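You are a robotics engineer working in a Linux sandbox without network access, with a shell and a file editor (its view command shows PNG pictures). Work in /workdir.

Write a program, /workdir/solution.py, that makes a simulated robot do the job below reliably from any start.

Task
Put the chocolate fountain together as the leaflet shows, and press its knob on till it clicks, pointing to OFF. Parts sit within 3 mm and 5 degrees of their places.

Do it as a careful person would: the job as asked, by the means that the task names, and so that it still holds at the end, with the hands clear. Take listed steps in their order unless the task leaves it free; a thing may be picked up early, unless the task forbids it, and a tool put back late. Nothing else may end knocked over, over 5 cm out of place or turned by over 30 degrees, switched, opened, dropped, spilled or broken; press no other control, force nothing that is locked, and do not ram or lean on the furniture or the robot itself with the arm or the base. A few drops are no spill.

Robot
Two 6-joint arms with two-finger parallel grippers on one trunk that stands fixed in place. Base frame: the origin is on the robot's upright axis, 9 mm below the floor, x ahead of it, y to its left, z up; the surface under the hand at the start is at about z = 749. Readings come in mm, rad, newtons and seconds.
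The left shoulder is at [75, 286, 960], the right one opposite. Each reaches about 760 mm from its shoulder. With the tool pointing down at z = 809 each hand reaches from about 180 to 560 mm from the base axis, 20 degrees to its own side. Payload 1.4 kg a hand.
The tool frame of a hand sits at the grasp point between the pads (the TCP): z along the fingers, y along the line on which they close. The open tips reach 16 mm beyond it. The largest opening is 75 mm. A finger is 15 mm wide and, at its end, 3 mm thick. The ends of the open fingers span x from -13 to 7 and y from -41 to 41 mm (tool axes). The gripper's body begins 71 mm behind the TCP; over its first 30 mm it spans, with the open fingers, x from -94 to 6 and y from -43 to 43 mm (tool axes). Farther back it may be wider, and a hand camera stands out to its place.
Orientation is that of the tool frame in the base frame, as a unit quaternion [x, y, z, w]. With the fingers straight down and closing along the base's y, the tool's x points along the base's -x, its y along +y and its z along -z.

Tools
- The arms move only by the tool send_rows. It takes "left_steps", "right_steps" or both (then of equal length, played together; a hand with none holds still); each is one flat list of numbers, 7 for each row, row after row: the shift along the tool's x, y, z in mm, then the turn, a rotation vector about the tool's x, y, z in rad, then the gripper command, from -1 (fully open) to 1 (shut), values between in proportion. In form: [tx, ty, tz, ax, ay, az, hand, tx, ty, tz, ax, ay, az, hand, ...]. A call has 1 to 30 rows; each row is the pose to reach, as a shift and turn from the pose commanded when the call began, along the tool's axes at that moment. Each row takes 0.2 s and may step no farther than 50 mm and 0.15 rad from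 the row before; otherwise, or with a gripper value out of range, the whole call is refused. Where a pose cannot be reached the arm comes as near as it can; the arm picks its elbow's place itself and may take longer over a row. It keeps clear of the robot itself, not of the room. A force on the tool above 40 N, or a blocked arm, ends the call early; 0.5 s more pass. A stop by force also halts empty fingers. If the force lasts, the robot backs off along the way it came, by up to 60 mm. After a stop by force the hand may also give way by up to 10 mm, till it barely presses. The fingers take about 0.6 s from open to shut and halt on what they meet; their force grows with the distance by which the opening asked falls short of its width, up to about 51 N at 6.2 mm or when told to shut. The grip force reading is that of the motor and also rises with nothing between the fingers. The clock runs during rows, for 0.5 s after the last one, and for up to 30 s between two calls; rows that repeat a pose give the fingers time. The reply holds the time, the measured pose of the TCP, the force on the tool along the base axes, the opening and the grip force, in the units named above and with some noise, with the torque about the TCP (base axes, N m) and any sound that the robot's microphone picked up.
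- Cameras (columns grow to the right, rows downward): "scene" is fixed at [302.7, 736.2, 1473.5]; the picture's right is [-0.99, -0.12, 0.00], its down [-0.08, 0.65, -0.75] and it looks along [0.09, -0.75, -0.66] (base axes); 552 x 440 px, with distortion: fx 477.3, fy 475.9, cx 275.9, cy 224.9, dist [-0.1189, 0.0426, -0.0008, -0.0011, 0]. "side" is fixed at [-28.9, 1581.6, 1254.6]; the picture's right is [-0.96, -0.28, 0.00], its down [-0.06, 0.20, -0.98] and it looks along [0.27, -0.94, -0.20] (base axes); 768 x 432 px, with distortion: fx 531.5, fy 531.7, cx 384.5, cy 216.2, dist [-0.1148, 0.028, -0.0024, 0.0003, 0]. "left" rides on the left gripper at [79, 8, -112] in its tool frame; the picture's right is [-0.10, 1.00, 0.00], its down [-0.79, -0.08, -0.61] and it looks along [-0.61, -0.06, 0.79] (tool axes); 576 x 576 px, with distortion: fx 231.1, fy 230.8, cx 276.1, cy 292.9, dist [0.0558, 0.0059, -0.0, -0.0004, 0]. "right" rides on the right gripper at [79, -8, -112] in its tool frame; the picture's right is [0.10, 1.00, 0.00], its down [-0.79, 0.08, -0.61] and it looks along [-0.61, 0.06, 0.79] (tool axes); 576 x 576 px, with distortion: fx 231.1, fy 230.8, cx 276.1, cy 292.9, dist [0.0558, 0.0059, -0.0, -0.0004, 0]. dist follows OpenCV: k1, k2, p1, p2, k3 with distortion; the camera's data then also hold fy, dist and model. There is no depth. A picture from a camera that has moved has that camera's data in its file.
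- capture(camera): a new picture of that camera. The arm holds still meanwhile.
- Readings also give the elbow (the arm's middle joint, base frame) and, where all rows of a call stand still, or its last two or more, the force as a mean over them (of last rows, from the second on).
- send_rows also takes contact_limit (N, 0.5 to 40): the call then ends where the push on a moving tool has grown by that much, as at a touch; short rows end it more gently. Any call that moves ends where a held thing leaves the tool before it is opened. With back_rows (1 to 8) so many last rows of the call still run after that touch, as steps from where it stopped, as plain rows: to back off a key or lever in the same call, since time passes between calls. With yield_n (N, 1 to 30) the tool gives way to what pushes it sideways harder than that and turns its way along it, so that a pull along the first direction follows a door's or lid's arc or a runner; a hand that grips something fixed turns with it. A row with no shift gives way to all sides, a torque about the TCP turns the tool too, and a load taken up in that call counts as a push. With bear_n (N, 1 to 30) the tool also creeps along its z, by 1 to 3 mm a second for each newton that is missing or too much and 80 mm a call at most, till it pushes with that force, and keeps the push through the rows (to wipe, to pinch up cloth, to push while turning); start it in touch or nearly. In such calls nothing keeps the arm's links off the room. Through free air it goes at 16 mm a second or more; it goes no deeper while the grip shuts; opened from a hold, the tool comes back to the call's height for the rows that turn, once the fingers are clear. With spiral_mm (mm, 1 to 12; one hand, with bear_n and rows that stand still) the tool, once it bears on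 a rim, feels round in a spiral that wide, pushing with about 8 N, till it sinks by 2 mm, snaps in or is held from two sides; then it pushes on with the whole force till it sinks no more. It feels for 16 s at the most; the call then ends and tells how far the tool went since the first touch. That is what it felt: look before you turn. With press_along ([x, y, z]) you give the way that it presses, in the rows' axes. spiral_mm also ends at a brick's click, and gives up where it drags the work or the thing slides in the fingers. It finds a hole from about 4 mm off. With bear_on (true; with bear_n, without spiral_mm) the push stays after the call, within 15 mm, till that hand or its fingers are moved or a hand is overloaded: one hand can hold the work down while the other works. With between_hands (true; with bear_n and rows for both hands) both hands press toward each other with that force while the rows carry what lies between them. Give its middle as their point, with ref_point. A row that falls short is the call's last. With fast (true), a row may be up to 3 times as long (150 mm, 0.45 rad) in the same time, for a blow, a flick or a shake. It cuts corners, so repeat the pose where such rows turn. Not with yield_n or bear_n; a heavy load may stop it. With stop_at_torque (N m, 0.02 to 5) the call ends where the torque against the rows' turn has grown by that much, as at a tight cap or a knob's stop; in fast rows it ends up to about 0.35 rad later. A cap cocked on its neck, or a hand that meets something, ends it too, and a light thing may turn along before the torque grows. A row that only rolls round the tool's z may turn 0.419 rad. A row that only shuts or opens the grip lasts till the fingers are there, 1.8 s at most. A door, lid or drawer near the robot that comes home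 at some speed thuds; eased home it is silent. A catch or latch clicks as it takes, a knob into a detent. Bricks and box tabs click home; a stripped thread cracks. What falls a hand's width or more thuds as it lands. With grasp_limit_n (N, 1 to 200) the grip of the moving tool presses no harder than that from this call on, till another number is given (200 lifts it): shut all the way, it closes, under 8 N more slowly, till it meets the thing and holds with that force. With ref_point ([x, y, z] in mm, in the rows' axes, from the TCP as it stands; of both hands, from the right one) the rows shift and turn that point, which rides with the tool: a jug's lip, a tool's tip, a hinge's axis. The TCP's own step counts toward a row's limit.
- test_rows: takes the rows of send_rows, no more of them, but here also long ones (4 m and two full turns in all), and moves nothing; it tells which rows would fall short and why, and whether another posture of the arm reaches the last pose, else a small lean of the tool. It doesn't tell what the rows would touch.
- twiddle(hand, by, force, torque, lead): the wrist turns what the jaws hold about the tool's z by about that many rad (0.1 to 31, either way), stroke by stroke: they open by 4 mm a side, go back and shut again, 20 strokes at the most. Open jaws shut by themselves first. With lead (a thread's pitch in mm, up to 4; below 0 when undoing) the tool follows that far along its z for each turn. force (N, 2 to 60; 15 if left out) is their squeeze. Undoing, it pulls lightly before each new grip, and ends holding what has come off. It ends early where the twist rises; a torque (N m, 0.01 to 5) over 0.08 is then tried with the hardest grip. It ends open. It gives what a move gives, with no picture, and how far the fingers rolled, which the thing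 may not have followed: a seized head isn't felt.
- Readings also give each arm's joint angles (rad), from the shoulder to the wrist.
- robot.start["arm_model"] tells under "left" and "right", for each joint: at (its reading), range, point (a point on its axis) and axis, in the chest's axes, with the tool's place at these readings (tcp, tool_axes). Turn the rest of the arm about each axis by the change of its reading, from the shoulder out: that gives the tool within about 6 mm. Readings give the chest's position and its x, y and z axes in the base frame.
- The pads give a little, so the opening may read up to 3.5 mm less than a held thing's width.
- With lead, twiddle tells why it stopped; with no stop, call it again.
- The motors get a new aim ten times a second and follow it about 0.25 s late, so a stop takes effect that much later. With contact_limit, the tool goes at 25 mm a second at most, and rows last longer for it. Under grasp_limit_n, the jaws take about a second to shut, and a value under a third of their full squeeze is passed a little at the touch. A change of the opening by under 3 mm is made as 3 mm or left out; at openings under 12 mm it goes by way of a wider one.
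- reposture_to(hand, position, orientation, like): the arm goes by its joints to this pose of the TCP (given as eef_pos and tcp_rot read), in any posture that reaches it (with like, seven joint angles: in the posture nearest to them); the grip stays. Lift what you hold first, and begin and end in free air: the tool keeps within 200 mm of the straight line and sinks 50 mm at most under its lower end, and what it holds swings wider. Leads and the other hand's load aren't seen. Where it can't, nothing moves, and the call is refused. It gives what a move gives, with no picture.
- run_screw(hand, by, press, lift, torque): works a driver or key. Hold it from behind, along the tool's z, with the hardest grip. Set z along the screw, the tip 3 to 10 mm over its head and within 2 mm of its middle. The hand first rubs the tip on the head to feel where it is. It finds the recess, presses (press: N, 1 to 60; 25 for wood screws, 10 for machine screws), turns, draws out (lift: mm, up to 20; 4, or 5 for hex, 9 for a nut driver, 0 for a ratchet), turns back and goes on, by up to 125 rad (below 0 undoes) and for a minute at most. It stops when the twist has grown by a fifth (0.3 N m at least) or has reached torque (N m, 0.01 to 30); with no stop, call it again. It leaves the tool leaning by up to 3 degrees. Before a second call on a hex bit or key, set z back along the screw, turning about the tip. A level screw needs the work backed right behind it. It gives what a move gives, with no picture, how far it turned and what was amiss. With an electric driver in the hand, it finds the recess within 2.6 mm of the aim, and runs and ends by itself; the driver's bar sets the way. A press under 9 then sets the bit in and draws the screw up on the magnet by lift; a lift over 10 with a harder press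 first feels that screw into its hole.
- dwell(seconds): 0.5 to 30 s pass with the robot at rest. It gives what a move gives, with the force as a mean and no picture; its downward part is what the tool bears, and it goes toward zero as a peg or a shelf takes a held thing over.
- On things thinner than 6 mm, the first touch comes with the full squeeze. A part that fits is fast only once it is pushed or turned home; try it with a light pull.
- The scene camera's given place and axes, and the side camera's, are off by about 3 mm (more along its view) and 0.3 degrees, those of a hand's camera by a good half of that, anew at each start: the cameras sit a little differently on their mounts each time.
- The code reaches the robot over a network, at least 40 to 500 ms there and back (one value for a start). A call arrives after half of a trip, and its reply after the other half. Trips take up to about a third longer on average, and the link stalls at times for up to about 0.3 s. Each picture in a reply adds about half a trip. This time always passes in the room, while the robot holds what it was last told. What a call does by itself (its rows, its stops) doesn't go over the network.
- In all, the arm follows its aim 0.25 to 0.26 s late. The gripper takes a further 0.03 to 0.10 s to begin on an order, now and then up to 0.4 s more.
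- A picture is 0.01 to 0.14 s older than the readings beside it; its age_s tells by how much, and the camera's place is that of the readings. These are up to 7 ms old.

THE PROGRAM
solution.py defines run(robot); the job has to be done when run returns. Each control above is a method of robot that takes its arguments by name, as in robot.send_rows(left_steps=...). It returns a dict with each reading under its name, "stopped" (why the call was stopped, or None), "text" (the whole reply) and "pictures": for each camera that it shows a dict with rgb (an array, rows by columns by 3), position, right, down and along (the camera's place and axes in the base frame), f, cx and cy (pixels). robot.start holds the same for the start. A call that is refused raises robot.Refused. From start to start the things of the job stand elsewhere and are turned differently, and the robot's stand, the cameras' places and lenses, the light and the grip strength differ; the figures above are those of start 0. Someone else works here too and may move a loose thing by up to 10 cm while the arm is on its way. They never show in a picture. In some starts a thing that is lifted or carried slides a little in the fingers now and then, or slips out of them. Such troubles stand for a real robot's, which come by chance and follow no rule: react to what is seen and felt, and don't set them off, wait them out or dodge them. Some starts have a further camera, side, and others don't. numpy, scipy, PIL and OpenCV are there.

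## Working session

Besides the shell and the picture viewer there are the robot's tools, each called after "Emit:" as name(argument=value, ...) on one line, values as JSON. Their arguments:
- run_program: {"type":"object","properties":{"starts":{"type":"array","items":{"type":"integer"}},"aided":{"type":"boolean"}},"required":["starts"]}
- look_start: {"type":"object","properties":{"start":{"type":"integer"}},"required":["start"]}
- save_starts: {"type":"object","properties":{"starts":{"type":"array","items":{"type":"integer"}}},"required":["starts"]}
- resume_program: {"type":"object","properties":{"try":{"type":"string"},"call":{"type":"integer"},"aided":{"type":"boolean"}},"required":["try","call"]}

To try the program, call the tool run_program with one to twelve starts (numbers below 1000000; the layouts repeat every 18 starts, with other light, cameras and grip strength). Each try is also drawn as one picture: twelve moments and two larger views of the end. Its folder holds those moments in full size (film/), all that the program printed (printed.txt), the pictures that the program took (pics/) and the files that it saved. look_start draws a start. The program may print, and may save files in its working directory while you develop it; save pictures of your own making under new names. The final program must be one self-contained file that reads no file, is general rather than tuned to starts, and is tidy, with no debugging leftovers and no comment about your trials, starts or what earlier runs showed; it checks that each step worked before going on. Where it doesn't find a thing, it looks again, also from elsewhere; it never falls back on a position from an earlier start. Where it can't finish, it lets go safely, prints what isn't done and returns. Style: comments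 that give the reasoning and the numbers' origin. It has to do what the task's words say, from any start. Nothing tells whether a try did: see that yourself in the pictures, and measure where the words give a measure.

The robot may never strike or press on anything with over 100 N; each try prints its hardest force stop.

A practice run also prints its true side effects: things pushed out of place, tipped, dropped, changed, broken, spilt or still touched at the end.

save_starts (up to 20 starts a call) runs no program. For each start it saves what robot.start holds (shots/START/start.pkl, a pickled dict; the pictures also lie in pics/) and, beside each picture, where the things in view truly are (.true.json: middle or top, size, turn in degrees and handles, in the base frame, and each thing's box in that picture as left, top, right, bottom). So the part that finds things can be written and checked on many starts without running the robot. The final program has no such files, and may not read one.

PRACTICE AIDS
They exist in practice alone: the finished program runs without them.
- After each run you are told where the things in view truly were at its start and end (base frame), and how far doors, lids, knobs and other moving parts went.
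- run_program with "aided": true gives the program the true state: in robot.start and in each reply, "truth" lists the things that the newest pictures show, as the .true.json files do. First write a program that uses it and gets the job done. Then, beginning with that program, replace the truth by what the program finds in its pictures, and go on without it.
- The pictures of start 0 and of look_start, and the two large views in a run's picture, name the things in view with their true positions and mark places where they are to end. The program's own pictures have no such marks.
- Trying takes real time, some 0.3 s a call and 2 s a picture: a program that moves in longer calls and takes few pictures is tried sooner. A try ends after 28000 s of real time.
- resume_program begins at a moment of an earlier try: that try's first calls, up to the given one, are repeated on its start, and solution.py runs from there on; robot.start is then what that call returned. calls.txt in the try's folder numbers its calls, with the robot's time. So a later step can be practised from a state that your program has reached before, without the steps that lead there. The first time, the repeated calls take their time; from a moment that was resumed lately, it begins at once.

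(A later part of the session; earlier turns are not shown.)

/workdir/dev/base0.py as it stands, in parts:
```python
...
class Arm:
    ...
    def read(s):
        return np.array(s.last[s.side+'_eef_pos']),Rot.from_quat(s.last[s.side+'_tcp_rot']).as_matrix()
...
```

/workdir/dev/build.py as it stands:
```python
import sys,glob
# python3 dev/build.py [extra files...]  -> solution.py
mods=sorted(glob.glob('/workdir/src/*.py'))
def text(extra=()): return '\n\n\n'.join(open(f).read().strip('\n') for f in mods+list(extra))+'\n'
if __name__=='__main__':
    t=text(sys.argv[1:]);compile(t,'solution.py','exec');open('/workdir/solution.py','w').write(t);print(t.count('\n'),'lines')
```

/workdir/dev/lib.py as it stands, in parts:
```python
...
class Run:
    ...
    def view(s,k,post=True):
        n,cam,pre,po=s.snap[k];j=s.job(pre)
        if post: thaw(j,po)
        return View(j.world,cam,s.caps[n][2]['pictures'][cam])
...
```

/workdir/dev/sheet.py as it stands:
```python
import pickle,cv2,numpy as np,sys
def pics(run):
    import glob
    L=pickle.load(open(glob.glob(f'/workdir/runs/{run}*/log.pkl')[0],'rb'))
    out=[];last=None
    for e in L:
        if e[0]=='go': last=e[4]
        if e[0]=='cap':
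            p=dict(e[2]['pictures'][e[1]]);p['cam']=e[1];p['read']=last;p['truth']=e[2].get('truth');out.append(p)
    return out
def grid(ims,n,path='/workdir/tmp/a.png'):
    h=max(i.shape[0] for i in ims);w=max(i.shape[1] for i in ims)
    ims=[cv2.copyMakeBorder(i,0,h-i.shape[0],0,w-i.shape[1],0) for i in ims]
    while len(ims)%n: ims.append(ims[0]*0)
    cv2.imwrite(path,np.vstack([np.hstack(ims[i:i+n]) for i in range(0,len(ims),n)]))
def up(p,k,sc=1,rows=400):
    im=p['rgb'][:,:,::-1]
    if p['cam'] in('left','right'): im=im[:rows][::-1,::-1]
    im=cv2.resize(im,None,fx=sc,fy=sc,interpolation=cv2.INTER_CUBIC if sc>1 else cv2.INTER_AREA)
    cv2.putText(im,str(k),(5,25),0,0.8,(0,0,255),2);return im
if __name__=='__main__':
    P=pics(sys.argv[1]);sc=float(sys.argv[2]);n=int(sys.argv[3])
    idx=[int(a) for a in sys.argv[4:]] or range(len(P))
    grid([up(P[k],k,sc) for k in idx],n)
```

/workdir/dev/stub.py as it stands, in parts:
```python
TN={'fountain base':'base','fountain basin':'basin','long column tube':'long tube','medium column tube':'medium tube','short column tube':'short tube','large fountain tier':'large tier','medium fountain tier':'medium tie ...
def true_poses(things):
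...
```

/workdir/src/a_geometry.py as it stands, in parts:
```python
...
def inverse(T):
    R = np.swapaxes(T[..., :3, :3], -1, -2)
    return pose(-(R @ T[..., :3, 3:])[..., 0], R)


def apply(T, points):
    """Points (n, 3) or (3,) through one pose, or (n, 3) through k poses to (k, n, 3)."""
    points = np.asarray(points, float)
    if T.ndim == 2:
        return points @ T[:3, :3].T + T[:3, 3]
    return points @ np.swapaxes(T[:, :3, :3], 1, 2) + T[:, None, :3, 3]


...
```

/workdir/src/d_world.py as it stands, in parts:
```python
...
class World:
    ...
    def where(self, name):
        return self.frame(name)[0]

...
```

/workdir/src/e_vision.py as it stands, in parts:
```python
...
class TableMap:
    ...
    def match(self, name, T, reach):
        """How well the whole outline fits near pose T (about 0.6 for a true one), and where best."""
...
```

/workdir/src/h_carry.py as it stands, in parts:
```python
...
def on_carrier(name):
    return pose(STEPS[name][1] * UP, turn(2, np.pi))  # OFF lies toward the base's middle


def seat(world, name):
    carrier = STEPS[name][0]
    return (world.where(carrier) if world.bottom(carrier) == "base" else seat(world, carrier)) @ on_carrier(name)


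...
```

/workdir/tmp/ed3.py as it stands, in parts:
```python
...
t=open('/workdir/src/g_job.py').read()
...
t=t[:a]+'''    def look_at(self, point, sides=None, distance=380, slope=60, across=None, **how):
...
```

```bash
cd /workdir; for d in runs/024*; do echo $d $(stat -c '%w' $d | cut -c12-19) $(ls -lt --time-style=+%T $d | awk 'NR>1{print $6,$7}' | tr '\n' ' '); done; free -m; cat /sys/fs/cgroup/memory.max /sys/fs/cgroup/memory.peak /sys/fs/cgroup/memory.events 2>/dev/null | tr '\n' ' '; df -h /workdir | tail -1; du -sh runs; ps aux --sort=-rss | head -4 | cut -c1-150; tail -c 300 runs/024_start43/printed.txt
```

```text
runs/024_start38 05:00:33 05:11:20 film 05:11:12 pics 05:11:09 printed.txt 05:00:33 solution.py 00:00:00 calls.txt 00:00:00 film.png
runs/024_start40 05:00:47 05:10:27 film 05:08:12 printed.txt 05:08:11 pics 05:00:47 solution.py 00:00:00 calls.txt 00:00:00 film.png
runs/024_start41 05:00:16 05:35:12 film 05:32:55 pics 05:27:27 printed.txt 05:00:16 solution.py 00:00:00 calls.txt 00:00:00 film.png
runs/024_start43 05:00:16 05:21:02 film 05:20:32 printed.txt 05:20:31 pics 05:00:16 solution.py 00:00:00 calls.txt 00:00:00 film.png
runs/024_start45 05:00:16 05:11:34 printed.txt 05:11:34 pics 05:00:16 solution.py
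runs/024_start46 05:00:15 05:11:13 film 05:10:55 pics 05:10:50 printed.txt 05:00:15 solution.py 00:00:00 calls.txt 00:00:00 film.png
runs/024_start47 05:00:48 05:10:56 film 05:10:37 printed.txt 05:10:28 pics 05:00:48 solution.py 00:00:00 calls.txt 00:00:00 film.png
runs/024_start48 05:00:33 05:20:07 film 05:11:35 printed.txt 05:11:34 pics 05:00:33 solution.py 00:00:00 calls.txt 00:00:00 film.png
runs/024_start49 05:00:31 05:24:51 film 05:24:41 pics 05:24:39 printed.txt 05:00:31 solution.py 00:00:00 calls.txt 00:00:00 film.png
runs/024_start52 05:00:32 05:23:52 film 05:21:14 printed.txt 05:20:56 pics 05:00:32 solution.py 00:00:00 calls.txt 00:00:00 film.png
               total        used        free      shared  buff/cache   available
Mem:            3984         298        3772          13          77        3686
Swap:              0           0           0
/dev/vda        252G  6.9G   75G   9% /
4.6G	runs
USER       PID %CPU %MEM    VSZ   RSS TTY      STAT START   TIME COMMAND
root         1  0.3  0.3  66232 13880 ?        S<Ll 00:06   1:11 /process_api --firecracker-init --addr 0.0.0.0:2024 --max-ws-buffer-size 32768 --bloc
agent    14412  0.0  0.1   7112  4232 ?        R    05:39   0:00 ps aux --sort=-rss
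3. -2. -1.  0.] F [-0.1  0.2 -0.1]
  76          gap 0 -> 11.1
  78   332s look#22 right base:44/47 basin:92/93 metu:73/73 smti:95/92 crown:77/75 knob:56/71  |
  78   332s SET_DOWN knob right p20 y0 w12 c2 cpu 159
  80   341s look#23 right base:45/41 lotu:71/111 lati:73/49 meti:89/118 knob:53/71  |
```

```bash
cd /workdir && dev/sum '024*'
```

```text
== 024_start38 
@ba ** MOVED at call 32 basin [293. 198. 761.] -> [298. 201. 761.] tilt 0; @au
== 024_start40 
@ba ** MOVED at call 32 basin [298. 133. 762.] -> [307. 139. 763.] tilt 1; 
== 024_start41 
 ** MOVED at call 36 base [ 516. -112. 802.] -> [ 499. -108. 803.] tilt 1; 42 142s FIND_AGAIN base;@ba ** MOVED at call 55 basin [386. 105. 757.] -> [386. 110. 758.] tilt 0; @lotu
== 024_start43 
 @kn
== 024_start45 
 ** MOVED at call 36 base [539. 88. 813.] -> [530. 80. 813.] tilt 0; 42 140s FIND_AGAIN base; @ba
== 024_start46 
@ba ** MOVED at call 51 basin [328. 257. 753.] -> [334. 259. 754.] tilt 1; 
== 024_start47 
 @au
== 024_start48 
@ba ** MOVED at call 35 basin [351. 62. 761.] -> [352. 69. 761.] tilt 1; @au
== 024_start49 
 ** MOVED at call 37 base [ 526. -215. 802.] -> [ 511. -210. 803.] tilt 1; 43 137s FIND_AGAIN base;@ba ** MOVED at call 56 basin [400. 88. 757.] -> [397. 91. 758.] tilt 1; @au
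== 024_start52 
 ** MOVED at call 35 base [486. -25. 814.] -> [472. -23. 814.] tilt 0; 41 131s FIND_AGAIN base;@ba ** MOVED at call 54 basin [336. 170. 770.] -> [341. 170. 770.] tilt 0; @au
```

```bash
cd /workdir && python3 dev/build.py dev/hooks.py dev/stub.py dev/trace.py && (for i in $(seq 400); do free -m | awk 'NR==2{print $3}'; sleep 10; done > tmp/mem.txt 2>&1 &) ; echo ok
```

```text
2069 lines
ok
```

Emit:
run_program(starts=[41,45,49,52,38,46,48,40,43], aided=true)

```text
start 41: the program ran to its end; ended at 1149 s after 383 calls; force stops 0; side effects: cf tier on the floor; picture: runs/025_start41/film.png
truly, at the start (base frame, mm): fountain base middle [516.0, -112.0, 802.0], turned 92.0 degrees; fountain basin middle [386.0, 105.0, 757.0], turned -71.0 degrees; long column tube middle [446.0, -327.0, 787.0], turned 118.0 degrees; large fountain tier middle [342.0, -441.0, 755.0], turned 94.0 degrees; medium column tube middle [345.0, -292.0, 775.0], turned -43.0 degrees; medium fountain tier middle [502.0, -462.0, 753.0], turned 86.0 degrees; short column tube middle [583.0, -246.0, 767.0], turned 43.0 degrees; small fountain tier middle [589.0, 86.0, 751.0], turned -28.0 degrees; fountain crown middle [310.0, -91.0, 755.0], turned -135.0 degrees; fountain auger middle [644.0, -390.0, 843.0], turned -95.0 degrees; fountain knob middle [362.0, -196.0, 749.0], turned 94.0 degrees; green lead middle [411.0, -612.0, 740.0]; green plug middle [546.0, -577.0, 745.0], turned -86.0 degrees; drying peg middle [644.0, -390.0, 755.0], turned -95.0 degrees; green plug middle [550.0, -629.0, 745.0], turned -86.0 degrees
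truly, at the end (base frame, mm): 
truly, parts that move: date tag printer roll cover turns from 0 (shut) to 100 (open) degrees: -0 at the start, -0 to -0 on the way, -0 at the end

start 45: the program ran to its end; ended at 1382 s after 470 calls; force stops 0; side effects: none; picture: runs/025_start45/film.png
truly, at the start (base frame, mm): fountain base middle [539.0, 88.0, 813.0], turned 103.0 degrees; fountain basin middle [306.0, 259.0, 768.0], turned -75.0 degrees; long column tube middle [557.0, 248.0, 798.0], turned -59.0 degrees; large fountain tier middle [380.0, -231.0, 766.0], turned -10.0 degrees; medium column tube middle [377.0, 36.0, 786.0], turned -22.0 degrees; medium fountain tier middle [669.0, -220.0, 764.0], turned 46.0 degrees; short column tube middle [368.0, -77.0, 778.0], turned -171.0 degrees; small fountain tier middle [551.0, 371.0, 762.0], turned -152.0 degrees; fountain crown middle [552.0, -67.0, 766.0], turned 106.0 degrees; fountain auger middle [694.0, -66.0, 854.0], turned -73.0 degrees; fountain knob middle [307.0, 44.0, 760.0], turned 158.0 degrees; green lead middle [497.0, -426.0, 751.0]
truly, at the end (base frame, mm): fountain base middle [532.0, 80.0, 813.0], turned 125.0 degrees; fountain basin middle [500.0, 57.0, 843.0], turned -109.0 degrees; long column tube middle [499.0, 56.0, 877.0], turned -85.0 degrees; large fountain tier middle [500.0, 56.0, 895.0], turned 88.0 degrees; medium column tube middle [499.0, 56.0, 951.0], turned -63.0 degrees; medium fountain tier middle [499.0, 56.0, 959.0], turned 71.0 degrees; short column tube middle [499.0, 56.0, 1005.0], turned -142.0 degrees; small fountain tier middle [500.0, 56.0, 1007.0], turned 174.0 degrees; fountain crown middle [499.0, 56.0, 1039.0], turned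 49.0 degrees; fountain auger middle [498.0, 57.0, 941.0], turned -55.0 degrees; fountain knob middle [601.0, 128.0, 793.0], turned 127.0 degrees
truly, parts that move: date tag printer roll cover turns from 0 (shut) to 100 (open) degrees: 11.7 at the start, 11.7 to 11.7 on the way, 11.7 at the end

start 49: the program ran to its end; ended at 1365 s after 460 calls; force stops 0; side effects: none; picture: runs/025_start49/film.png
truly, at the start (base frame, mm): fountain base middle [526.0, -215.0, 802.0], turned 79.0 degrees; fountain basin middle [400.0, 88.0, 757.0], turned -171.0 degrees; long column tube middle [542.0, -65.0, 787.0], turned 2.0 degrees; large fountain tier middle [314.0, -433.0, 755.0], turned 80.0 degrees; medium column tube middle [359.0, -192.0, 775.0], turned 17.0 degrees; medium fountain tier middle [445.0, -551.0, 753.0], turned 161.0 degrees; short column tube middle [286.0, -233.0, 767.0], turned 168.0 degrees; small fountain tier middle [631.0, 21.0, 751.0], turned -22.0 degrees; fountain crown middle [459.0, -354.0, 755.0], turned -59.0 degrees; fountain auger middle [625.0, -413.0, 843.0], turned -68.0 degrees; fountain knob middle [621.0, -78.0, 749.0], turned -156.0 degrees; green lead middle [314.0, -670.0, 740.0]; drying peg middle [625.0, -413.0, 755.0], turned -68.0 degrees; green plug middle [454.0, -664.0, 745.0], turned -98.0 degrees; green plug middle [446.0, -716.0, 745.0], turned -98.0 degrees
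truly, at the end (base frame, mm): fountain base middle [512.0, -211.0, 802.0], turned 61.0 degrees; fountain basin middle [477.0, -192.0, 832.0], turned 161.0 degrees; long column tube middle [477.0, -191.0, 866.0], turned 39.0 degrees; large fountain tier middle [478.0, -191.0, 884.0], turned 101.0 degrees; medium column tube middle [478.0, -191.0, 940.0], turned 33.0 degrees; medium fountain tier middle [479.0, -191.0, 948.0], turned -155.0 degrees; short column tube middle [478.0, -190.0, 994.0], turned 118.0 degrees; small fountain tier middle [479.0, -190.0, 996.0], turned -25.0 degrees; fountain crown middle [478.0, -190.0, 1028.0], turned -79.0 degrees; fountain auger middle [477.0, -191.0, 930.0], turned -51.0 degrees; fountain knob middle [585.0, -251.0, 782.0], turned 60.0 degrees
truly, parts that move: date tag printer roll cover turns from 0 (shut) to 100 (open) degrees: -0 at the start, -0 to -0 on the way, -0 at the end

start 52: the program ran to its end; ended at 1556 s after 545 calls; force stops 0; side effects: none; picture: runs/025_start52/film.png
truly, at the start (base frame, mm): fountain base middle [486.0, -25.0, 814.0], turned 89.0 degrees; fountain basin middle [336.0, 170.0, 770.0], turned -84.0 degrees; long column tube middle [508.0, 148.0, 800.0], turned -46.0 degrees; large fountain tier middle [316.0, -338.0, 768.0], turned -96.0 degrees; medium column tube middle [307.0, -217.0, 788.0], turned 30.0 degrees; medium fountain tier middle [507.0, -393.0, 766.0], turned -176.0 degrees; short column tube middle [554.0, -221.0, 780.0], turned 48.0 degrees; small fountain tier middle [558.0, 267.0, 764.0], turned 97.0 degrees; fountain crown middle [710.0, -286.0, 768.0], turned 103.0 degrees; fountain auger middle [613.0, -342.0, 856.0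], turned -96.0 degrees; fountain knob middle [266.0, -16.0, 762.0], turned -40.0 degrees; drying peg middle [613.0, -342.0, 768.0], turned -96.0 degrees; green lead middle [413.0, -551.0, 753.0]; green plug middle [547.0, -512.0, 757.0], turned -84.0 degrees
truly, at the end (base frame, mm): fountain base middle [472.0, -22.0, 814.0], turned 68.0 degrees; fountain basin middle [435.0, -7.0, 845.0], turned -89.0 degrees; long column tube middle [435.0, -8.0, 879.0], turned -67.0 degrees; large fountain tier middle [436.0, -8.0, 897.0], turned -24.0 degrees; medium column tube middle [436.0, -7.0, 953.0], turned 55.0 degrees; medium fountain tier middle [436.0, -7.0, 961.0], turned -123.0 degrees; short column tube middle [436.0, -7.0, 1007.0], turned 78.0 degrees; small fountain tier middle [436.0, -7.0, 1009.0], turned 69.0 degrees; fountain crown middle [436.0, -6.0, 1041.0], turned 143.0 degrees; fountain auger middle [435.0, -7.0, 943.0], turned -51.0 degrees; fountain knob middle [550.0, -53.0, 795.0], turned 68.0 degrees
truly, parts that move: date tag printer roll cover turns from 0 (shut) to 100 (open) degrees: 14.6 at the start, 14.6 to 14.6 on the way, 14.6 at the end

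start 38: the program ran to its end; ended at 3121 s after 966 calls; force stops 0; side effects: none; picture: runs/025_start38/film.png
truly, at the start (base frame, mm): fountain base middle [418.0, -2.0, 806.0], turned 99.0 degrees; fountain basin middle [293.0, 198.0, 761.0], turned -75.0 degrees; long column tube middle [492.0, 156.0, 791.0], turned 101.0 degrees; large fountain tier middle [371.0, -357.0, 759.0], turned 10.0 degrees; medium column tube middle [367.0, -144.0, 779.0], turned -81.0 degrees; medium fountain tier middle [527.0, -219.0, 757.0], turned -139.0 degrees; short column tube middle [600.0, -10.0, 771.0], turned -100.0 degrees; small fountain tier middle [512.0, 269.0, 755.0], turned 41.0 degrees; fountain crown middle [584.0, 137.0, 759.0], turned -71.0 degrees; fountain auger middle [686.0, -250.0, 847.0], turned -67.0 degrees; fountain knob middle [294.0, -187.0, 753.0], turned -67.0 degrees; green lead middle [464.0, -516.0, 744.0]; orange lead middle [484.0, -622.0, 744.0]; green plug middle [594.0, -463.0, 749.0], turned -79.0 degrees; green plug middle [604.0, -514.0, 749.0], turned -79.0 degrees
truly, at the end (base frame, mm): fountain base middle [418.0, -2.0, 806.0], turned 99.0 degrees; fountain basin middle [378.0, -7.0, 836.0], turned -98.0 degrees; long column tube middle [379.0, -8.0, 870.0], turned 82.0 degrees; large fountain tier middle [379.0, -8.0, 888.0], turned 124.0 degrees; medium column tube middle [378.0, -8.0, 944.0], turned -110.0 degrees; medium fountain tier middle [378.0, -8.0, 952.0], turned -106.0 degrees; short column tube middle [378.0, -9.0, 998.0], turned -105.0 degrees; small fountain tier middle [379.0, -9.0, 1000.0], turned 6.0 degrees; fountain crown middle [379.0, -9.0, 1032.0], turned -82.0 degrees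; fountain auger middle [378.0, -8.0, 934.0], turned -35.0 degrees; fountain knob middle [408.0, 204.0, 753.0], turned 85.0 degrees
truly, parts that move: date tag printer roll cover turns from 0 (shut) to 100 (open) degrees: -0 at the start, -0 to -0 on the way, -0 at the end

start 46: the program ran to its end; ended at 1310 s after 465 calls; force stops 0; side effects: none; picture: runs/025_start46/film.png
truly, at the start (base frame, mm): fountain base middle [374.0, -3.0, 798.0], turned -93.0 degrees; fountain basin middle [328.0, 257.0, 753.0], turned -94.0 degrees; long column tube middle [514.0, 162.0, 783.0], turned 179.0 degrees; large fountain tier middle [235.0, -315.0, 751.0], turned -30.0 degrees; medium column tube middle [334.0, -164.0, 771.0], turned -142.0 degrees; medium fountain tier middle [446.0, -315.0, 749.0], turned -57.0 degrees; short column tube middle [541.0, -41.0, 763.0], turned -55.0 degrees; small fountain tier middle [498.0, 259.0, 747.0], turned -170.0 degrees; fountain crown middle [542.0, -157.0, 751.0], turned -124.0 degrees; fountain auger middle [579.0, -287.0, 839.0], turned -77.0 degrees; fountain knob middle [204.0, -6.0, 745.0], turned -47.0 degrees; green lead middle [290.0, -489.0, 736.0]; orange lead middle [283.0, -597.0, 736.0]; green plug middle [426.0, -523.0, 740.0], turned -93.0 degrees; green plug middle [429.0, -471.0, 740.0], turned -93.0 degrees; orange plug middle [422.0, -579.0, 740.0], turned -93.0 degrees
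truly, at the end (base frame, mm): fountain base middle [374.0, -3.0, 798.0], turned -93.0 degrees; fountain basin middle [414.0, -5.0, 828.0], turned -120.0 degrees; long column tube middle [414.0, -6.0, 862.0], turned 155.0 degrees; large fountain tier middle [415.0, -7.0, 880.0], turned 21.0 degrees; medium column tube middle [415.0, -6.0, 936.0], turned -152.0 degrees; medium fountain tier middle [416.0, -6.0, 944.0], turned -16.0 degrees; short column tube middle [416.0, -6.0, 990.0], turned -26.0 degrees; small fountain tier middle [416.0, -6.0, 992.0], turned 156.0 degrees; fountain crown middle [416.0, -6.0, 1024.0], turned -103.0 degrees; fountain auger middle [414.0, -6.0, 926.0], turned -37.0 degrees; fountain knob middle [290.0, 2.0, 778.0], turned -95.0 degrees
truly, parts that move: date tag printer roll cover turns from 0 (shut) to 100 (open) degrees: -0 at the start, -0 to -0 on the way, -0 at the end

start 48: the program ran to its end; ended at 1184 s after 419 calls; force stops 0; side effects: none; picture: runs/025_start48/film.png
truly, at the start (base frame, mm): fountain base middle [411.0, -176.0, 805.0], turned -98.0 degrees; fountain basin middle [351.0, 62.0, 761.0], turned 80.0 degrees; long column tube middle [567.0, -310.0, 791.0], turned -19.0 degrees; large fountain tier middle [254.0, -499.0, 758.0], turned 101.0 degrees; medium column tube middle [583.0, -137.0, 779.0], turned -108.0 degrees; medium fountain tier middle [513.0, -465.0, 757.0], turned -87.0 degrees; short column tube middle [216.0, -360.0, 771.0], turned 61.0 degrees; small fountain tier middle [511.0, -1.0, 755.0], turned 0.0 degrees; fountain crown middle [309.0, -346.0, 759.0], turned 87.0 degrees; fountain auger middle [456.0, -334.0, 847.0], turned -88.0 degrees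; fountain knob middle [252.0, -174.0, 753.0], turned 155.0 degrees; drying peg middle [456.0, -334.0, 759.0], turned -88.0 degrees
truly, at the end (base frame, mm): fountain base middle [411.0, -176.0, 805.0], turned -98.0 degrees; fountain basin middle [451.0, -182.0, 836.0], turned 37.0 degrees; long column tube middle [451.0, -182.0, 870.0], turned -18.0 degrees; large fountain tier middle [451.0, -182.0, 888.0], turned -113.0 degrees; medium column tube middle [451.0, -182.0, 944.0], turned -86.0 degrees; medium fountain tier middle [451.0, -182.0, 952.0], turned -48.0 degrees; short column tube middle [451.0, -182.0, 998.0], turned 118.0 degrees; small fountain tier middle [451.0, -183.0, 1000.0], turned 13.0 degrees; fountain crown middle [450.0, -182.0, 1032.0], turned 155.0 degrees; fountain auger middle [450.0, -182.0, 934.0], turned -87.0 degrees; fountain knob middle [327.0, -164.0, 786.0], turned -100.0 degrees
truly, parts that move: date tag printer roll cover turns from 0 (shut) to 100 (open) degrees: -0 at the start, -0 to -0 on the way, -0 at the end

start 40: the program ran to its end; ended at 1724 s after 593 calls; force stops 0; side effects: none; picture: runs/025_start40/film.png
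truly, at the start (base frame, mm): fountain base middle [420.0, -133.0, 806.0], turned -95.0 degrees; fountain basin middle [298.0, 133.0, 762.0], turned -46.0 degrees; long column tube middle [551.0, -296.0, 792.0], turned -108.0 degrees; large fountain tier middle [220.0, -414.0, 760.0], turned 25.0 degrees; medium column tube middle [341.0, -257.0, 780.0], turned -98.0 degrees; medium fountain tier middle [402.0, -382.0, 758.0], turned -115.0 degrees; short column tube middle [239.0, -201.0, 772.0], turned 111.0 degrees; small fountain tier middle [530.0, 80.0, 756.0], turned -11.0 degrees; fountain crown middle [487.0, -518.0, 760.0], turned -127.0 degrees; fountain auger middle [531.0, -373.0, 848.0], turned -94.0 degrees; fountain knob middle [243.0, -109.0, 754.0], turned -65.0 degrees; green plug middle [386.0, -596.0, 749.0], turned -96.0 degrees; green lead middle [246.0, -607.0, 745.0]; drying peg middle [531.0, -373.0, 760.0], turned -94.0 degrees; green plug middle [380.0, -648.0, 749.0], turned -96.0 degrees; orange plug middle [374.0, -703.0, 749.0], turned -96.0 degrees
truly, at the end (base frame, mm): fountain base middle [420.0, -133.0, 806.0], turned -95.0 degrees; fountain basin middle [460.0, -136.0, 837.0], turned -92.0 degrees; long column tube middle [460.0, -136.0, 871.0], turned -91.0 degrees; large fountain tier middle [460.0, -136.0, 889.0], turned -79.0 degrees; medium column tube middle [461.0, -136.0, 945.0], turned -110.0 degrees; medium fountain tier middle [461.0, -136.0, 953.0], turned -82.0 degrees; short column tube middle [460.0, -136.0, 999.0], turned 150.0 degrees; small fountain tier middle [461.0, -136.0, 1001.0], turned -16.0 degrees; fountain crown middle [461.0, -136.0, 1033.0], turned -72.0 degrees; fountain auger middle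 [460.0, -137.0, 935.0], turned -56.0 degrees; fountain knob middle [336.0, -125.0, 787.0], turned -94.0 degrees
truly, parts that move: date tag printer roll cover turns from 0 (shut) to 100 (open) degrees: -0 at the start, -0 to -0 on the way, -0 at the end

start 43: the program ran to its end; ended at 1845 s after 593 calls; force stops 0; side effects: none; picture: runs/025_start43/film.png
truly, at the start (base frame, mm): fountain base middle [363.0, 63.0, 808.0], turned -41.0 degrees; fountain basin middle [131.0, 279.0, 763.0], turned 127.0 degrees; long column tube middle [361.0, 250.0, 793.0], turned 176.0 degrees; large fountain tier middle [444.0, -206.0, 761.0], turned -156.0 degrees; medium column tube middle [497.0, 237.0, 781.0], turned -113.0 degrees; medium fountain tier middle [571.0, -67.0, 759.0], turned 120.0 degrees; short column tube middle [563.0, 111.0, 773.0], turned 138.0 degrees; small fountain tier middle [292.0, 321.0, 757.0], turned -52.0 degrees; fountain crown middle [418.0, 329.0, 761.0], turned 49.0 degrees; fountain auger middle [690.0, 7.0, 849.0], turned -66.0 degrees; fountain knob middle [283.0, 187.0, 755.0], turned -16.0 degrees; fountain leaflet middle [587.0, 392.0, 876.0], turned -60.0 degrees
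truly, at the end (base frame, mm): fountain base middle [364.0, 63.0, 808.0], turned -42.0 degrees; fountain basin middle [390.0, 93.0, 838.0], turned 52.0 degrees; long column tube middle [391.0, 92.0, 872.0], turned 135.0 degrees; large fountain tier middle [392.0, 92.0, 890.0], turned -167.0 degrees; medium column tube middle [391.0, 92.0, 946.0], turned -134.0 degrees; medium fountain tier middle [390.0, 92.0, 954.0], turned 148.0 degrees; short column tube middle [391.0, 92.0, 1000.0], turned 169.0 degrees; small fountain tier middle [392.0, 91.0, 1002.0], turned -129.0 degrees; fountain crown middle [392.0, 91.0, 1034.0], turned 39.0 degrees; fountain auger middle [390.0, 93.0, 936.0], turned -28.0 degrees; fountain knob middle [307.0, 0.0, 788.0], turned -43.0 degrees
truly, parts that move: date tag printer roll cover turns from 0 (shut) to 100 (open) degrees: -0 at the start, -0 to -0 on the way, -0 at the end
```

```bash
cd /workdir && sort -n tmp/mem.txt | tail -1; rm -rf tmp/src_v3; cp -r src tmp/src_v3; dev/sum '025*' 90 | sed -E 's/ \*\* MOVED at call [0-9]+ bas[^;]*;//g; s/stopped in row [0-9]+ \([a-z]+ hand\): //g' | cut -c1-1300; grep -h "^Not fitted\|^Stopping\|^The fountain" runs/025*/printed.txt
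```

```text
2860
== 025_start38 END 966 3121.2 cpu 203.856
@ba@kn !! knob does not go on; !! knob does not go on; !! knob does not go on; !! knob does not go on; !! knob does not go on; !! knob does not go on; !! knob does not go on; !! knob could not be fitted; 
== 025_start40 END 593 1724.1 cpu 157.129
@ba@kn !! knob does not go on; !! knob does not go on; [call 577 ['heard: snap'] None ]; 
== 025_start41 END 383 1148.8 cpu 159.568
 41 138s FIND_AGAIN base;@ba@metu 226 691s FIND_AGAIN knob;@smti [call 303 ['held thing left tool; commanded pose is now mea; !! left arm was stopped: held thing left tool; commanded po; 307 914s FIND_AGAIN small tier; [call 328 ['heard: thud, thud, thud', 'held thing left to; !! right arm was stopped: held thing left tool; commanded; 340 1007s FIND_AGAIN small tier; !! small tier is nowhere to be seen; 
== 025_start43 END 593 1844.7 cpu 197.083
@kn ** MOVED at call 77 knob [283. 187. 755.] -> [285. 195. 755.] tilt 0;@ba@metu ** MOVED at call 238 medium tube [497. 237. 781.] -> [485. 287. 781.] tilt 0; !! medium tube missing; 242 817s FIND_AGAIN medium tube; [call 253 ['held thing left tool; commanded pose is now mea; !! left arm was stopped: held thing left tool; commanded po; 257 860s FIND_AGAIN medium tube;@shtu [call 345 ['held thing left tool; commanded pose is now mea; !! left arm was stopped: held thing left tool; commanded po; 349 1154s FIND_AGAIN short tube;@smti [call 393 ['held thing left tool; commanded pose is now mea; !! left arm was stopped: held thing left tool; commanded po; 397 1292s FIND_AGAIN small tier;@kn ** MOVED at call 468 knob [451. -74. 755.] -> [445. -67. 755.] tilt 0; ** MOVED at call 470 knob [445. -66. 755.] -> [441. -62. 755.] tilt 0; !! knob missing; 478 1517s FIND_AGAIN knob; [call 577 ['heard: snap'] None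 ]; 
== 025_start45 END 470 1381.5 cpu 158.482
 42 141s FIND_AGAIN base;@kn [call 455 ['heard: snap'] None ]; 
== 025_start46 END 465 1309.4 cpu 167.987
@ba@lati [call 162 ["left hand out of reach, approached as far as arm can: row 9 (row 9: arm would; !! left arm was stopped: out of reach;@smti ** MOVED at call 324 small tier [498. 259. 747.] -> [565. 268. 747.] tilt 0; !! small tier missing; 328 952s FIND_AGAIN small tier;@kn [call 430 ['left hand out of reach, approached as far as arm can: row 8 (row 8: arm would; !! left arm was stopped: out of reach; [call 450 ['heard: snap'] None ]; 
== 025_start48 END 419 1183.5 cpu 149.522
@ba@kn [call 403 ['heard: snap'] None ]; 
== 025_start49 END 460 1365.4 cpu 157.820
 43 137s FIND_AGAIN base;@kn [call 445 ['heard: snap'] None ]; 
== 025_start52 END 545 1555.6 cpu 159.688
 41 132s FIND_AGAIN base;@ba@kn !! knob does not go on; [call 529 ['heard: snap'] None ]; 
Stopping: the knob could not be fitted.
Not fitted: knob.
The fountain is put together, with its knob at OFF.
Stopping: the small tier is nowhere to be seen.
Not fitted: small tier, crown, knob.
The fountain is put together, with its knob at OFF.
The fountain is put together, with its knob at OFF.
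The fountain is put together, with its knob at OFF.
The fountain is put together, with its knob at OFF.
Not fitted: crown.
The fountain is put together, with its knob at OFF.
```

```bash
cd /workdir && for s in 38 40; do echo "== $s"; grep -E "TAKE knob" runs/025_start$s/printed.txt | awk '{printf "%s %s %s %s %s %s; ",$1,$5,$6,$7,$8,$9}'; echo; n=$(grep -m1 "FIT knob" runs/025_start$s/printed.txt | awk '{print $1}'); dev/lg 025_start$s $n $((n+26)) 200 | sed -E 's/ trim \[[^]]*\]//; s/ (basin|lotu|lati|metu|meti|shtu|smti|crown|auger|peg):[0-9]+\/[0-9]+//g; s/ [0-9]+s / /'; done
```

```text
== 38
323 left p30 y-83 w32 c3; 345 left p-15 y-120 w32 c9; 434 left p-15 y-120 w32 c12; 514 left p-15 y-120 w32 c15; 591 left p0 y180 w12 c2; 615 left p-25 y-120 w32 c8; 721 left p-25 y-120 w32 c11; 805 left p-25 y-120 w32 c14; 889 left p-25 y-120 w32 c17; 
 358 look#116 left knob:73/80 | knob[-1 0 -6]
 358 FIT knob left p-15 y-120 w32 c9 cpu 153
 363 look#117 left base:76/27 knob:71/80 | knob[0 1 -4]
 364 look#118 right base:61/125 knob:59/29 | knob[-0 0 -2] peg[4 2 -1]
 366 ease left [2.1 0.5 4 ] rel [-2.1 -0.2 20 ] lean 0.4 yaw 0.1 F [-7 4 0]
 367 look#119 left base:63/47 knob:63/80 | knob[0 1 -4] peg[4 2 -1]
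 368 look#120 right base:57/125 knob:56/37
 369 ease left [-2.5 -0.3 -4.6] rel [2.5 -0.1 11.4] lean 0.5 yaw -0.0 F [-0.5 0.1 -0.8]
 370 ease left [-1.1 -1 -2.8] rel [1.3 0.8 13.2] lean 0.3 yaw 0.0 F [-5.8 2.2 -0.4]
 371 ease left [0.5 -1.9 2.4] rel [-0.2 2 18.4] lean 0.4 yaw 0.0 F [-10.4 3.5 0.3]
 372 ease left [-0.5 -0.7 -2.1] rel [0.6 0.6 13.9] lean 0.5 yaw 0.4 F [-1.3 0.3 -0.5]
 373 ease left [-0.9 -1.1 -1 ] rel [1.1 0.9 12 ] lean 0.5 yaw 0.4 F [3.4 -1.5 -0.7]
 374 look#121 left base:66/42 knob:56/84 | peg[4 2 -1]
 375 look#122 right base:57/118 knob:58/38 | peg[4 2 -1]
 376 ease left [-1.4 -0.9 -1.5] rel [1.5 0.6 11.5] lean 0.3 yaw -0.0 F [-5.6 1.1 -0.7]
 377 ease left [-0.7 -1.3 -0 ] rel [1 1.2 13 ] lean 0.3 yaw 0.0 F [-3.1 1.1 -0.7]
 378 ease left [-1.7 -0.7 -1.7] rel [1.8 0.5 11.3] lean 0.5 yaw 0.5 F [4.5 -0.8 0 ]
 379 ease left [-0.4 -1.9 0.3] rel [0.7 1.8 13.3] lean 0.4 yaw 0.4 F [7.8 -2.5 0 ]
 380 ease left [3.6 -3.6 10.2] rel [-3 4.2 7.2] lean 1.2 yaw 0.5 F [-5.9 3.1 0.1]
 380 RUB knob left p-15 y-120 w32 c9 cpu 156
 384 ease left [3.1 -2.2 10 ] rel [-2.7 2.7 7 ] lean 1.1 yaw 0.0 F [-6.6 3 1.1]
== 40
335 right p0 y0 w12 c3; 356 left p-25 y-158 w32 c6; 432 left p-15 y-150 w32 c9; 541 right p-15 y128 w32 c8; 
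 369 look#116 left knob:82/68 | knob[2 3 -1]
 369 FIT knob left p-25 y-158 w32 c6 cpu 140
 373 look#117 left base:85/35 knob:82/65
 374 look#118 right base:71/127 knob:68/24 | knob[-3 1 -1]
 376 ease left [-1 -0.6 -2 ] rel [-0.8 -0.7 14 ] lean 0.3 yaw -0.1 F [0.9 -3.6 -0.3]
 377 look#119 left base:89/25 knob:79/60
 378 look#120 right base:69/121 knob:66/24
 379 ease left [-0.3 2.8 -5.4] rel [-0.5 2.7 10.6] lean 0.9 yaw -0.2 F [0.6 -2.1 -1 ]
 380 ease left [0.3 0.6 -1.2] rel [0.3 0.6 14.8] lean 0.2 yaw -0.1 F [0.3 0.1 -1.3]
 381 ease left [1.1 -1.5 1.8] rel [1.3 -1.4 14.8] lean 0.4 yaw -0.1 F [-0.8 0 -1 ]
 382 look#121 left base:92/26 knob:75/59
 383 look#122 right base:70/121 knob:70/26
 384 ease left [0.2 0.2 0.1] rel [0.2 0.2 13.1] lean 0.1 yaw -0.1 F [0.3 3.4 -0.2]
 385 ease left [1.8 -3.5 10.9] rel [2.2 -3.3 7.9] lean 1.2 yaw -0.2 F [-1.1 2.9 2.5]
 385 RUB knob left p-25 y-158 w32 c6 cpu 142
 389 ease left [2.6 -4 11 ] rel [3 -3.7 8 ] lean 1.2 yaw 0.0 F [-0.4 3.5 2.2]
 390 ease left [0.4 0.2 -1.7] rel [0.4 0.2 12.4] lean 0.1 yaw 0.0 F [0.9 -0.1 -1.6]
 391 look#123 left base:91/26 knob:79/58
 392 look#124 right base:64/119 knob:70/25
 393 ease left [1.2 1.7 -1.9] rel [1.1 1.8 10.5] lean 0.4 yaw -0.1 F [0.1 -4.1 -1.5]
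 394 ease left [1.4 1.2 -1.5] rel [1.3 1.3 10.9] lean 0.5 yaw -0.4 F [1.6 -4.2 -1.1]
 395 ease left [1.2 1.4 -2.2] rel [1.1 1.5 10.2] lean 0.5 yaw -0.5 F [0.8 -1.6 -1.5]
```

```bash
cd /workdir && cat > dev/knobs.py <<'E'
exec(open('/workdir/dev/lib.py').read())
import re
# every lowering of the knob: believed and true offset just before, where it ended
for d in [d for a in sys.argv[1:] for d in sorted(glob.glob(f'/workdir/runs/{a}'))]:
    L=open(d+'/printed.txt').read().split('\n');R=None;last=None;on=False;k=0
    for l in L:
        if 'FIT knob' in l: on=True;R=R or Run(os.path.basename(d));print(os.path.basename(d),' '.join(l.split()[4:8]));k=0
        if 'GIVE_UP' in l: on=False
        m=re.match(r' *(\d+) .*rel \[(.*?)\]',l)
        if on and m:
            n=int(m[1]);r=np.array(m[2].split(),float)
            if last is not None and last[2]>9.3 and r[2]<9 and k<2:
                k+=1;c=[R.caps[j][2]['truth'] for j in R.caps if j<n][-2:];T={TN.get(t['name']):t for x in c for t in x}
                if 'knob' in T and 'base' in T:
                    W=true_poses(list(T.values()));fresh=max(j for j in R.caps if j<n)==n-1
                    print('   ',n,'believed',last,'->',r,'true at look',apply(inverse(W['shaft']@on_carrier('knob')),W['knob'][:3,3]),'dyaw',T['knob']['yaw']-T['base']['yaw'],'tilt',T['knob']['tilt'],'bel at look',(lambda w:(inverse(seat(w,'knob'))@w.where('knob'))[:3,3])(R.view(max(i for i,s in enumerate(R.snap) if s[0]<n)).world))
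            last=r
E
python3 dev/knobs.py '025*' | sed -E 's/ +/ /g; s/\[ /[/g' | cut -c1-140
```

```text
025_start38 left p-15 y-120 w32
 380 believed [0.7 1.8 13.3] -> [-3. 4.2 7.2] true at look [2.3 1.8 11. ] dyaw 3.0 tilt 1 bel at look [2.8 1.1 11.2]
 392 believed [-0.3 0.9 16.2] -> [-3.5 4.4 8.4] true at look [-0.8 1.3 16. ] dyaw 3.0 tilt 1 bel at look [-1.6 2.5 16.6]
025_start38 left p-15 y-120 w32
 468 believed [1.3 1.5 14.1] -> [-1.2 2.5 7.7] true at look [0.3 2.1 18. ] dyaw 3.0 tilt 1 bel at look [0.4 3.6 18.2]
 480 believed [-1.2 -0.7 17.4] -> [-1.5 0.3 5.7] true at look [-1.5 -2.7 15. ] dyaw 3.0 tilt 1 bel at look [-1.6 -1.1 15.4]
025_start38 left p-15 y-120 w32
 545 believed [0.9 -0.9 10.6] -> [-1. 0.9 7.2] true at look [-0.2 -0.8 16. ] dyaw 3.0 tilt 0 bel at look [-1.1 0.5 16.1]
 553 believed [0.4 0.6 13.2] -> [-2.9 4.3 7.9] true at look [1. -0. 12.] dyaw 3.0 tilt 0 bel at look [-0. -0.3 12.2]
025_start38 left p-25 y-120 w32
 642 believed [-0.3 -0.4 11.9] -> [-0.8 1.5 6.1] true at look [-0.2 -0.8 12. ] dyaw 1.0 tilt 1 bel at look [-0.2 0. 12.5]
 654 believed [-0.9 2.3 12.9] -> [-1.7 4.3 6.4] true at look [-0.2 -0.8 10. ] dyaw 1.0 tilt 1 bel at look [-1.7 -4.2 9.2]
025_start38 left p-25 y-120 w32
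 752 believed [-0.4 -0.3 13. ] -> [-3.4 2.2 8.2] true at look [-2. 0.5 18. ] dyaw 1.0 tilt 1 bel at look [-1.9 0.9 17.9]
 764 believed [1.9 2.1 12.9] -> [-1.8 4. 7.5] true at look [2. -0.2 11. ] dyaw 2.0 tilt 1 bel at look [0.4 -2.6 10.8]
025_start38 left p-25 y-120 w32
 839 believed [0.4 -1. 12.1] -> [-3.5 2.9 7.5] true at look [0.8 -1. 14. ] dyaw 0.0 tilt 1 bel at look [1. -1.1 13.5]
 851 believed [0.1 1. 11.5] -> [-1.4 3.4 7.2] true at look [0.8 -1. 12. ] dyaw 1.0 tilt 1 bel at look [0.9 -1.4 11.4]
025_start38 left p-25 y-120 w32
 921 believed [1.9 2.2 11.9] -> [3.2 0.3 8.4] true at look [-0.2 -0.8 12. ] dyaw 0.0 tilt 1 bel at look [-1.6 -3.5 11.4]
 931 believed [-1.6 1.4 12.3] -> [0.4 -0.7 8.9] true at look [2.3 1.8 10. ] dyaw 0.0 tilt 3 bel at look [2. 2.2 10.5]
025_start40 left p-25 y-158 w32
 385 believed [0.2 0.2 13.1] -> [2.2 -3.3 7.9] true at look [0.7 -0.3 14. ] dyaw 0.0 tilt 2 bel at look [1.3 -0.6 15.1]
 397 believed [0.9 1.5 10. ] -> [4. -3.3 8. ] true at look [1.6 0.8 12. ] dyaw 0.0 tilt 1 bel at look [1.3 0.7 12.4]
025_start40 left p-15 y-150 w32
 462 believed [-0.5 -0.6 14. ] -> [1.3 -2.9 6.9] true at look [0.6 0.7 15. ] dyaw 0.0 tilt 1 bel at look [-0.1 0.1 13.8]
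 470 believed [0.6 0.8 10.6] -> [0.6 1.2 8.8] true at look [2.6 0.9 11. ] dyaw 0.0 tilt 0 bel at look [1.2 0.8 10.7]
025_start40 right p-15 y128 w32
 570 believed [-0.1 0.3 12.6] -> [0.1 0.3 0.5] true at look [-0.3 -0.3 13. ] dyaw 1.0 tilt 1 bel at look [-0.6 -0.6 11.8]
025_start43 left p-25 y-173 w32
 517 believed [0.8 1.6 10.8] -> [0.3 -2.6 5. ] true at look [0.5 1.5 14. ] dyaw 0.0 tilt 0 bel at look [0.7 1.8 11.4]
 542 believed [0.5 0. 11.4] -> [0.6 -1.5 3.5] true at look [1.1 -0.6 14. ] dyaw 0.0 tilt 2 bel at look [1.7 0.3 9.8]
025_start45 left p-25 y-120 w32
 404 believed [-3.6 -0.1 21.9] -> [0.3 -1.7 7.8] true at look [-2.8 -0.2 21. ] dyaw 1.0 tilt 0 bel at look [-3.8 -0.4 20.8]
025_start46 right p-15 y135 w32
 439 believed [-0.7 -0.3 12. ] -> [0.3 1. 3.6] true at look [0.9 -0.3 15. ] dyaw -2.0 tilt 2 bel at look [-0.2 -0.4 12.3]
025_start48 right p-25 y135 w32
 395 believed [-0.2 -0.6 12.9] -> [0. -0.5 1.4] true at look [-0. 1.3 12. ] dyaw -1.0 tilt 1 bel at look [-0.6 0.2 12.1]
025_start49 right p-25 y112 w32
 434 believed [-0.4 -0.5 13. ] -> [0.9 -0.6 3.7] true at look [-2.3 -3.2 17. ] dyaw -1.0 tilt 12 bel at look [-2.5 -1.6 22.6]
025_start52 right p-25 y120 w32
 412 believed [3.3 -0.7 10.2] -> [1. -1.7 6.8] true at look [-1.4 -2.2 17. ] dyaw -1.0 tilt 1 bel at look [-0.7 -1.6 16.9]
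 420 believed [0.1 1.4 12.6] -> [0.8 1.8 8.9] true at look [-0.7 1.4 13. ] dyaw 0.0 tilt 1 bel at look [-0.3 1.9 12.5]
025_start52 right p-25 y120 w32
 495 believed [0.2 -2.5 17. ] -> [1.9 -2. 4.8] true at look [2.1 -2.9 14. ] dyaw 0.0 tilt 2 bel at look [2.6 -2. 13.1]
 518 believed [-0.9 2.1 11.4] -> [0.7 0.6 1.8] true at look [-2. 1.9 13. ] dyaw 1.0 tilt 1 bel at look [-1.7 2.9 12.5]
```

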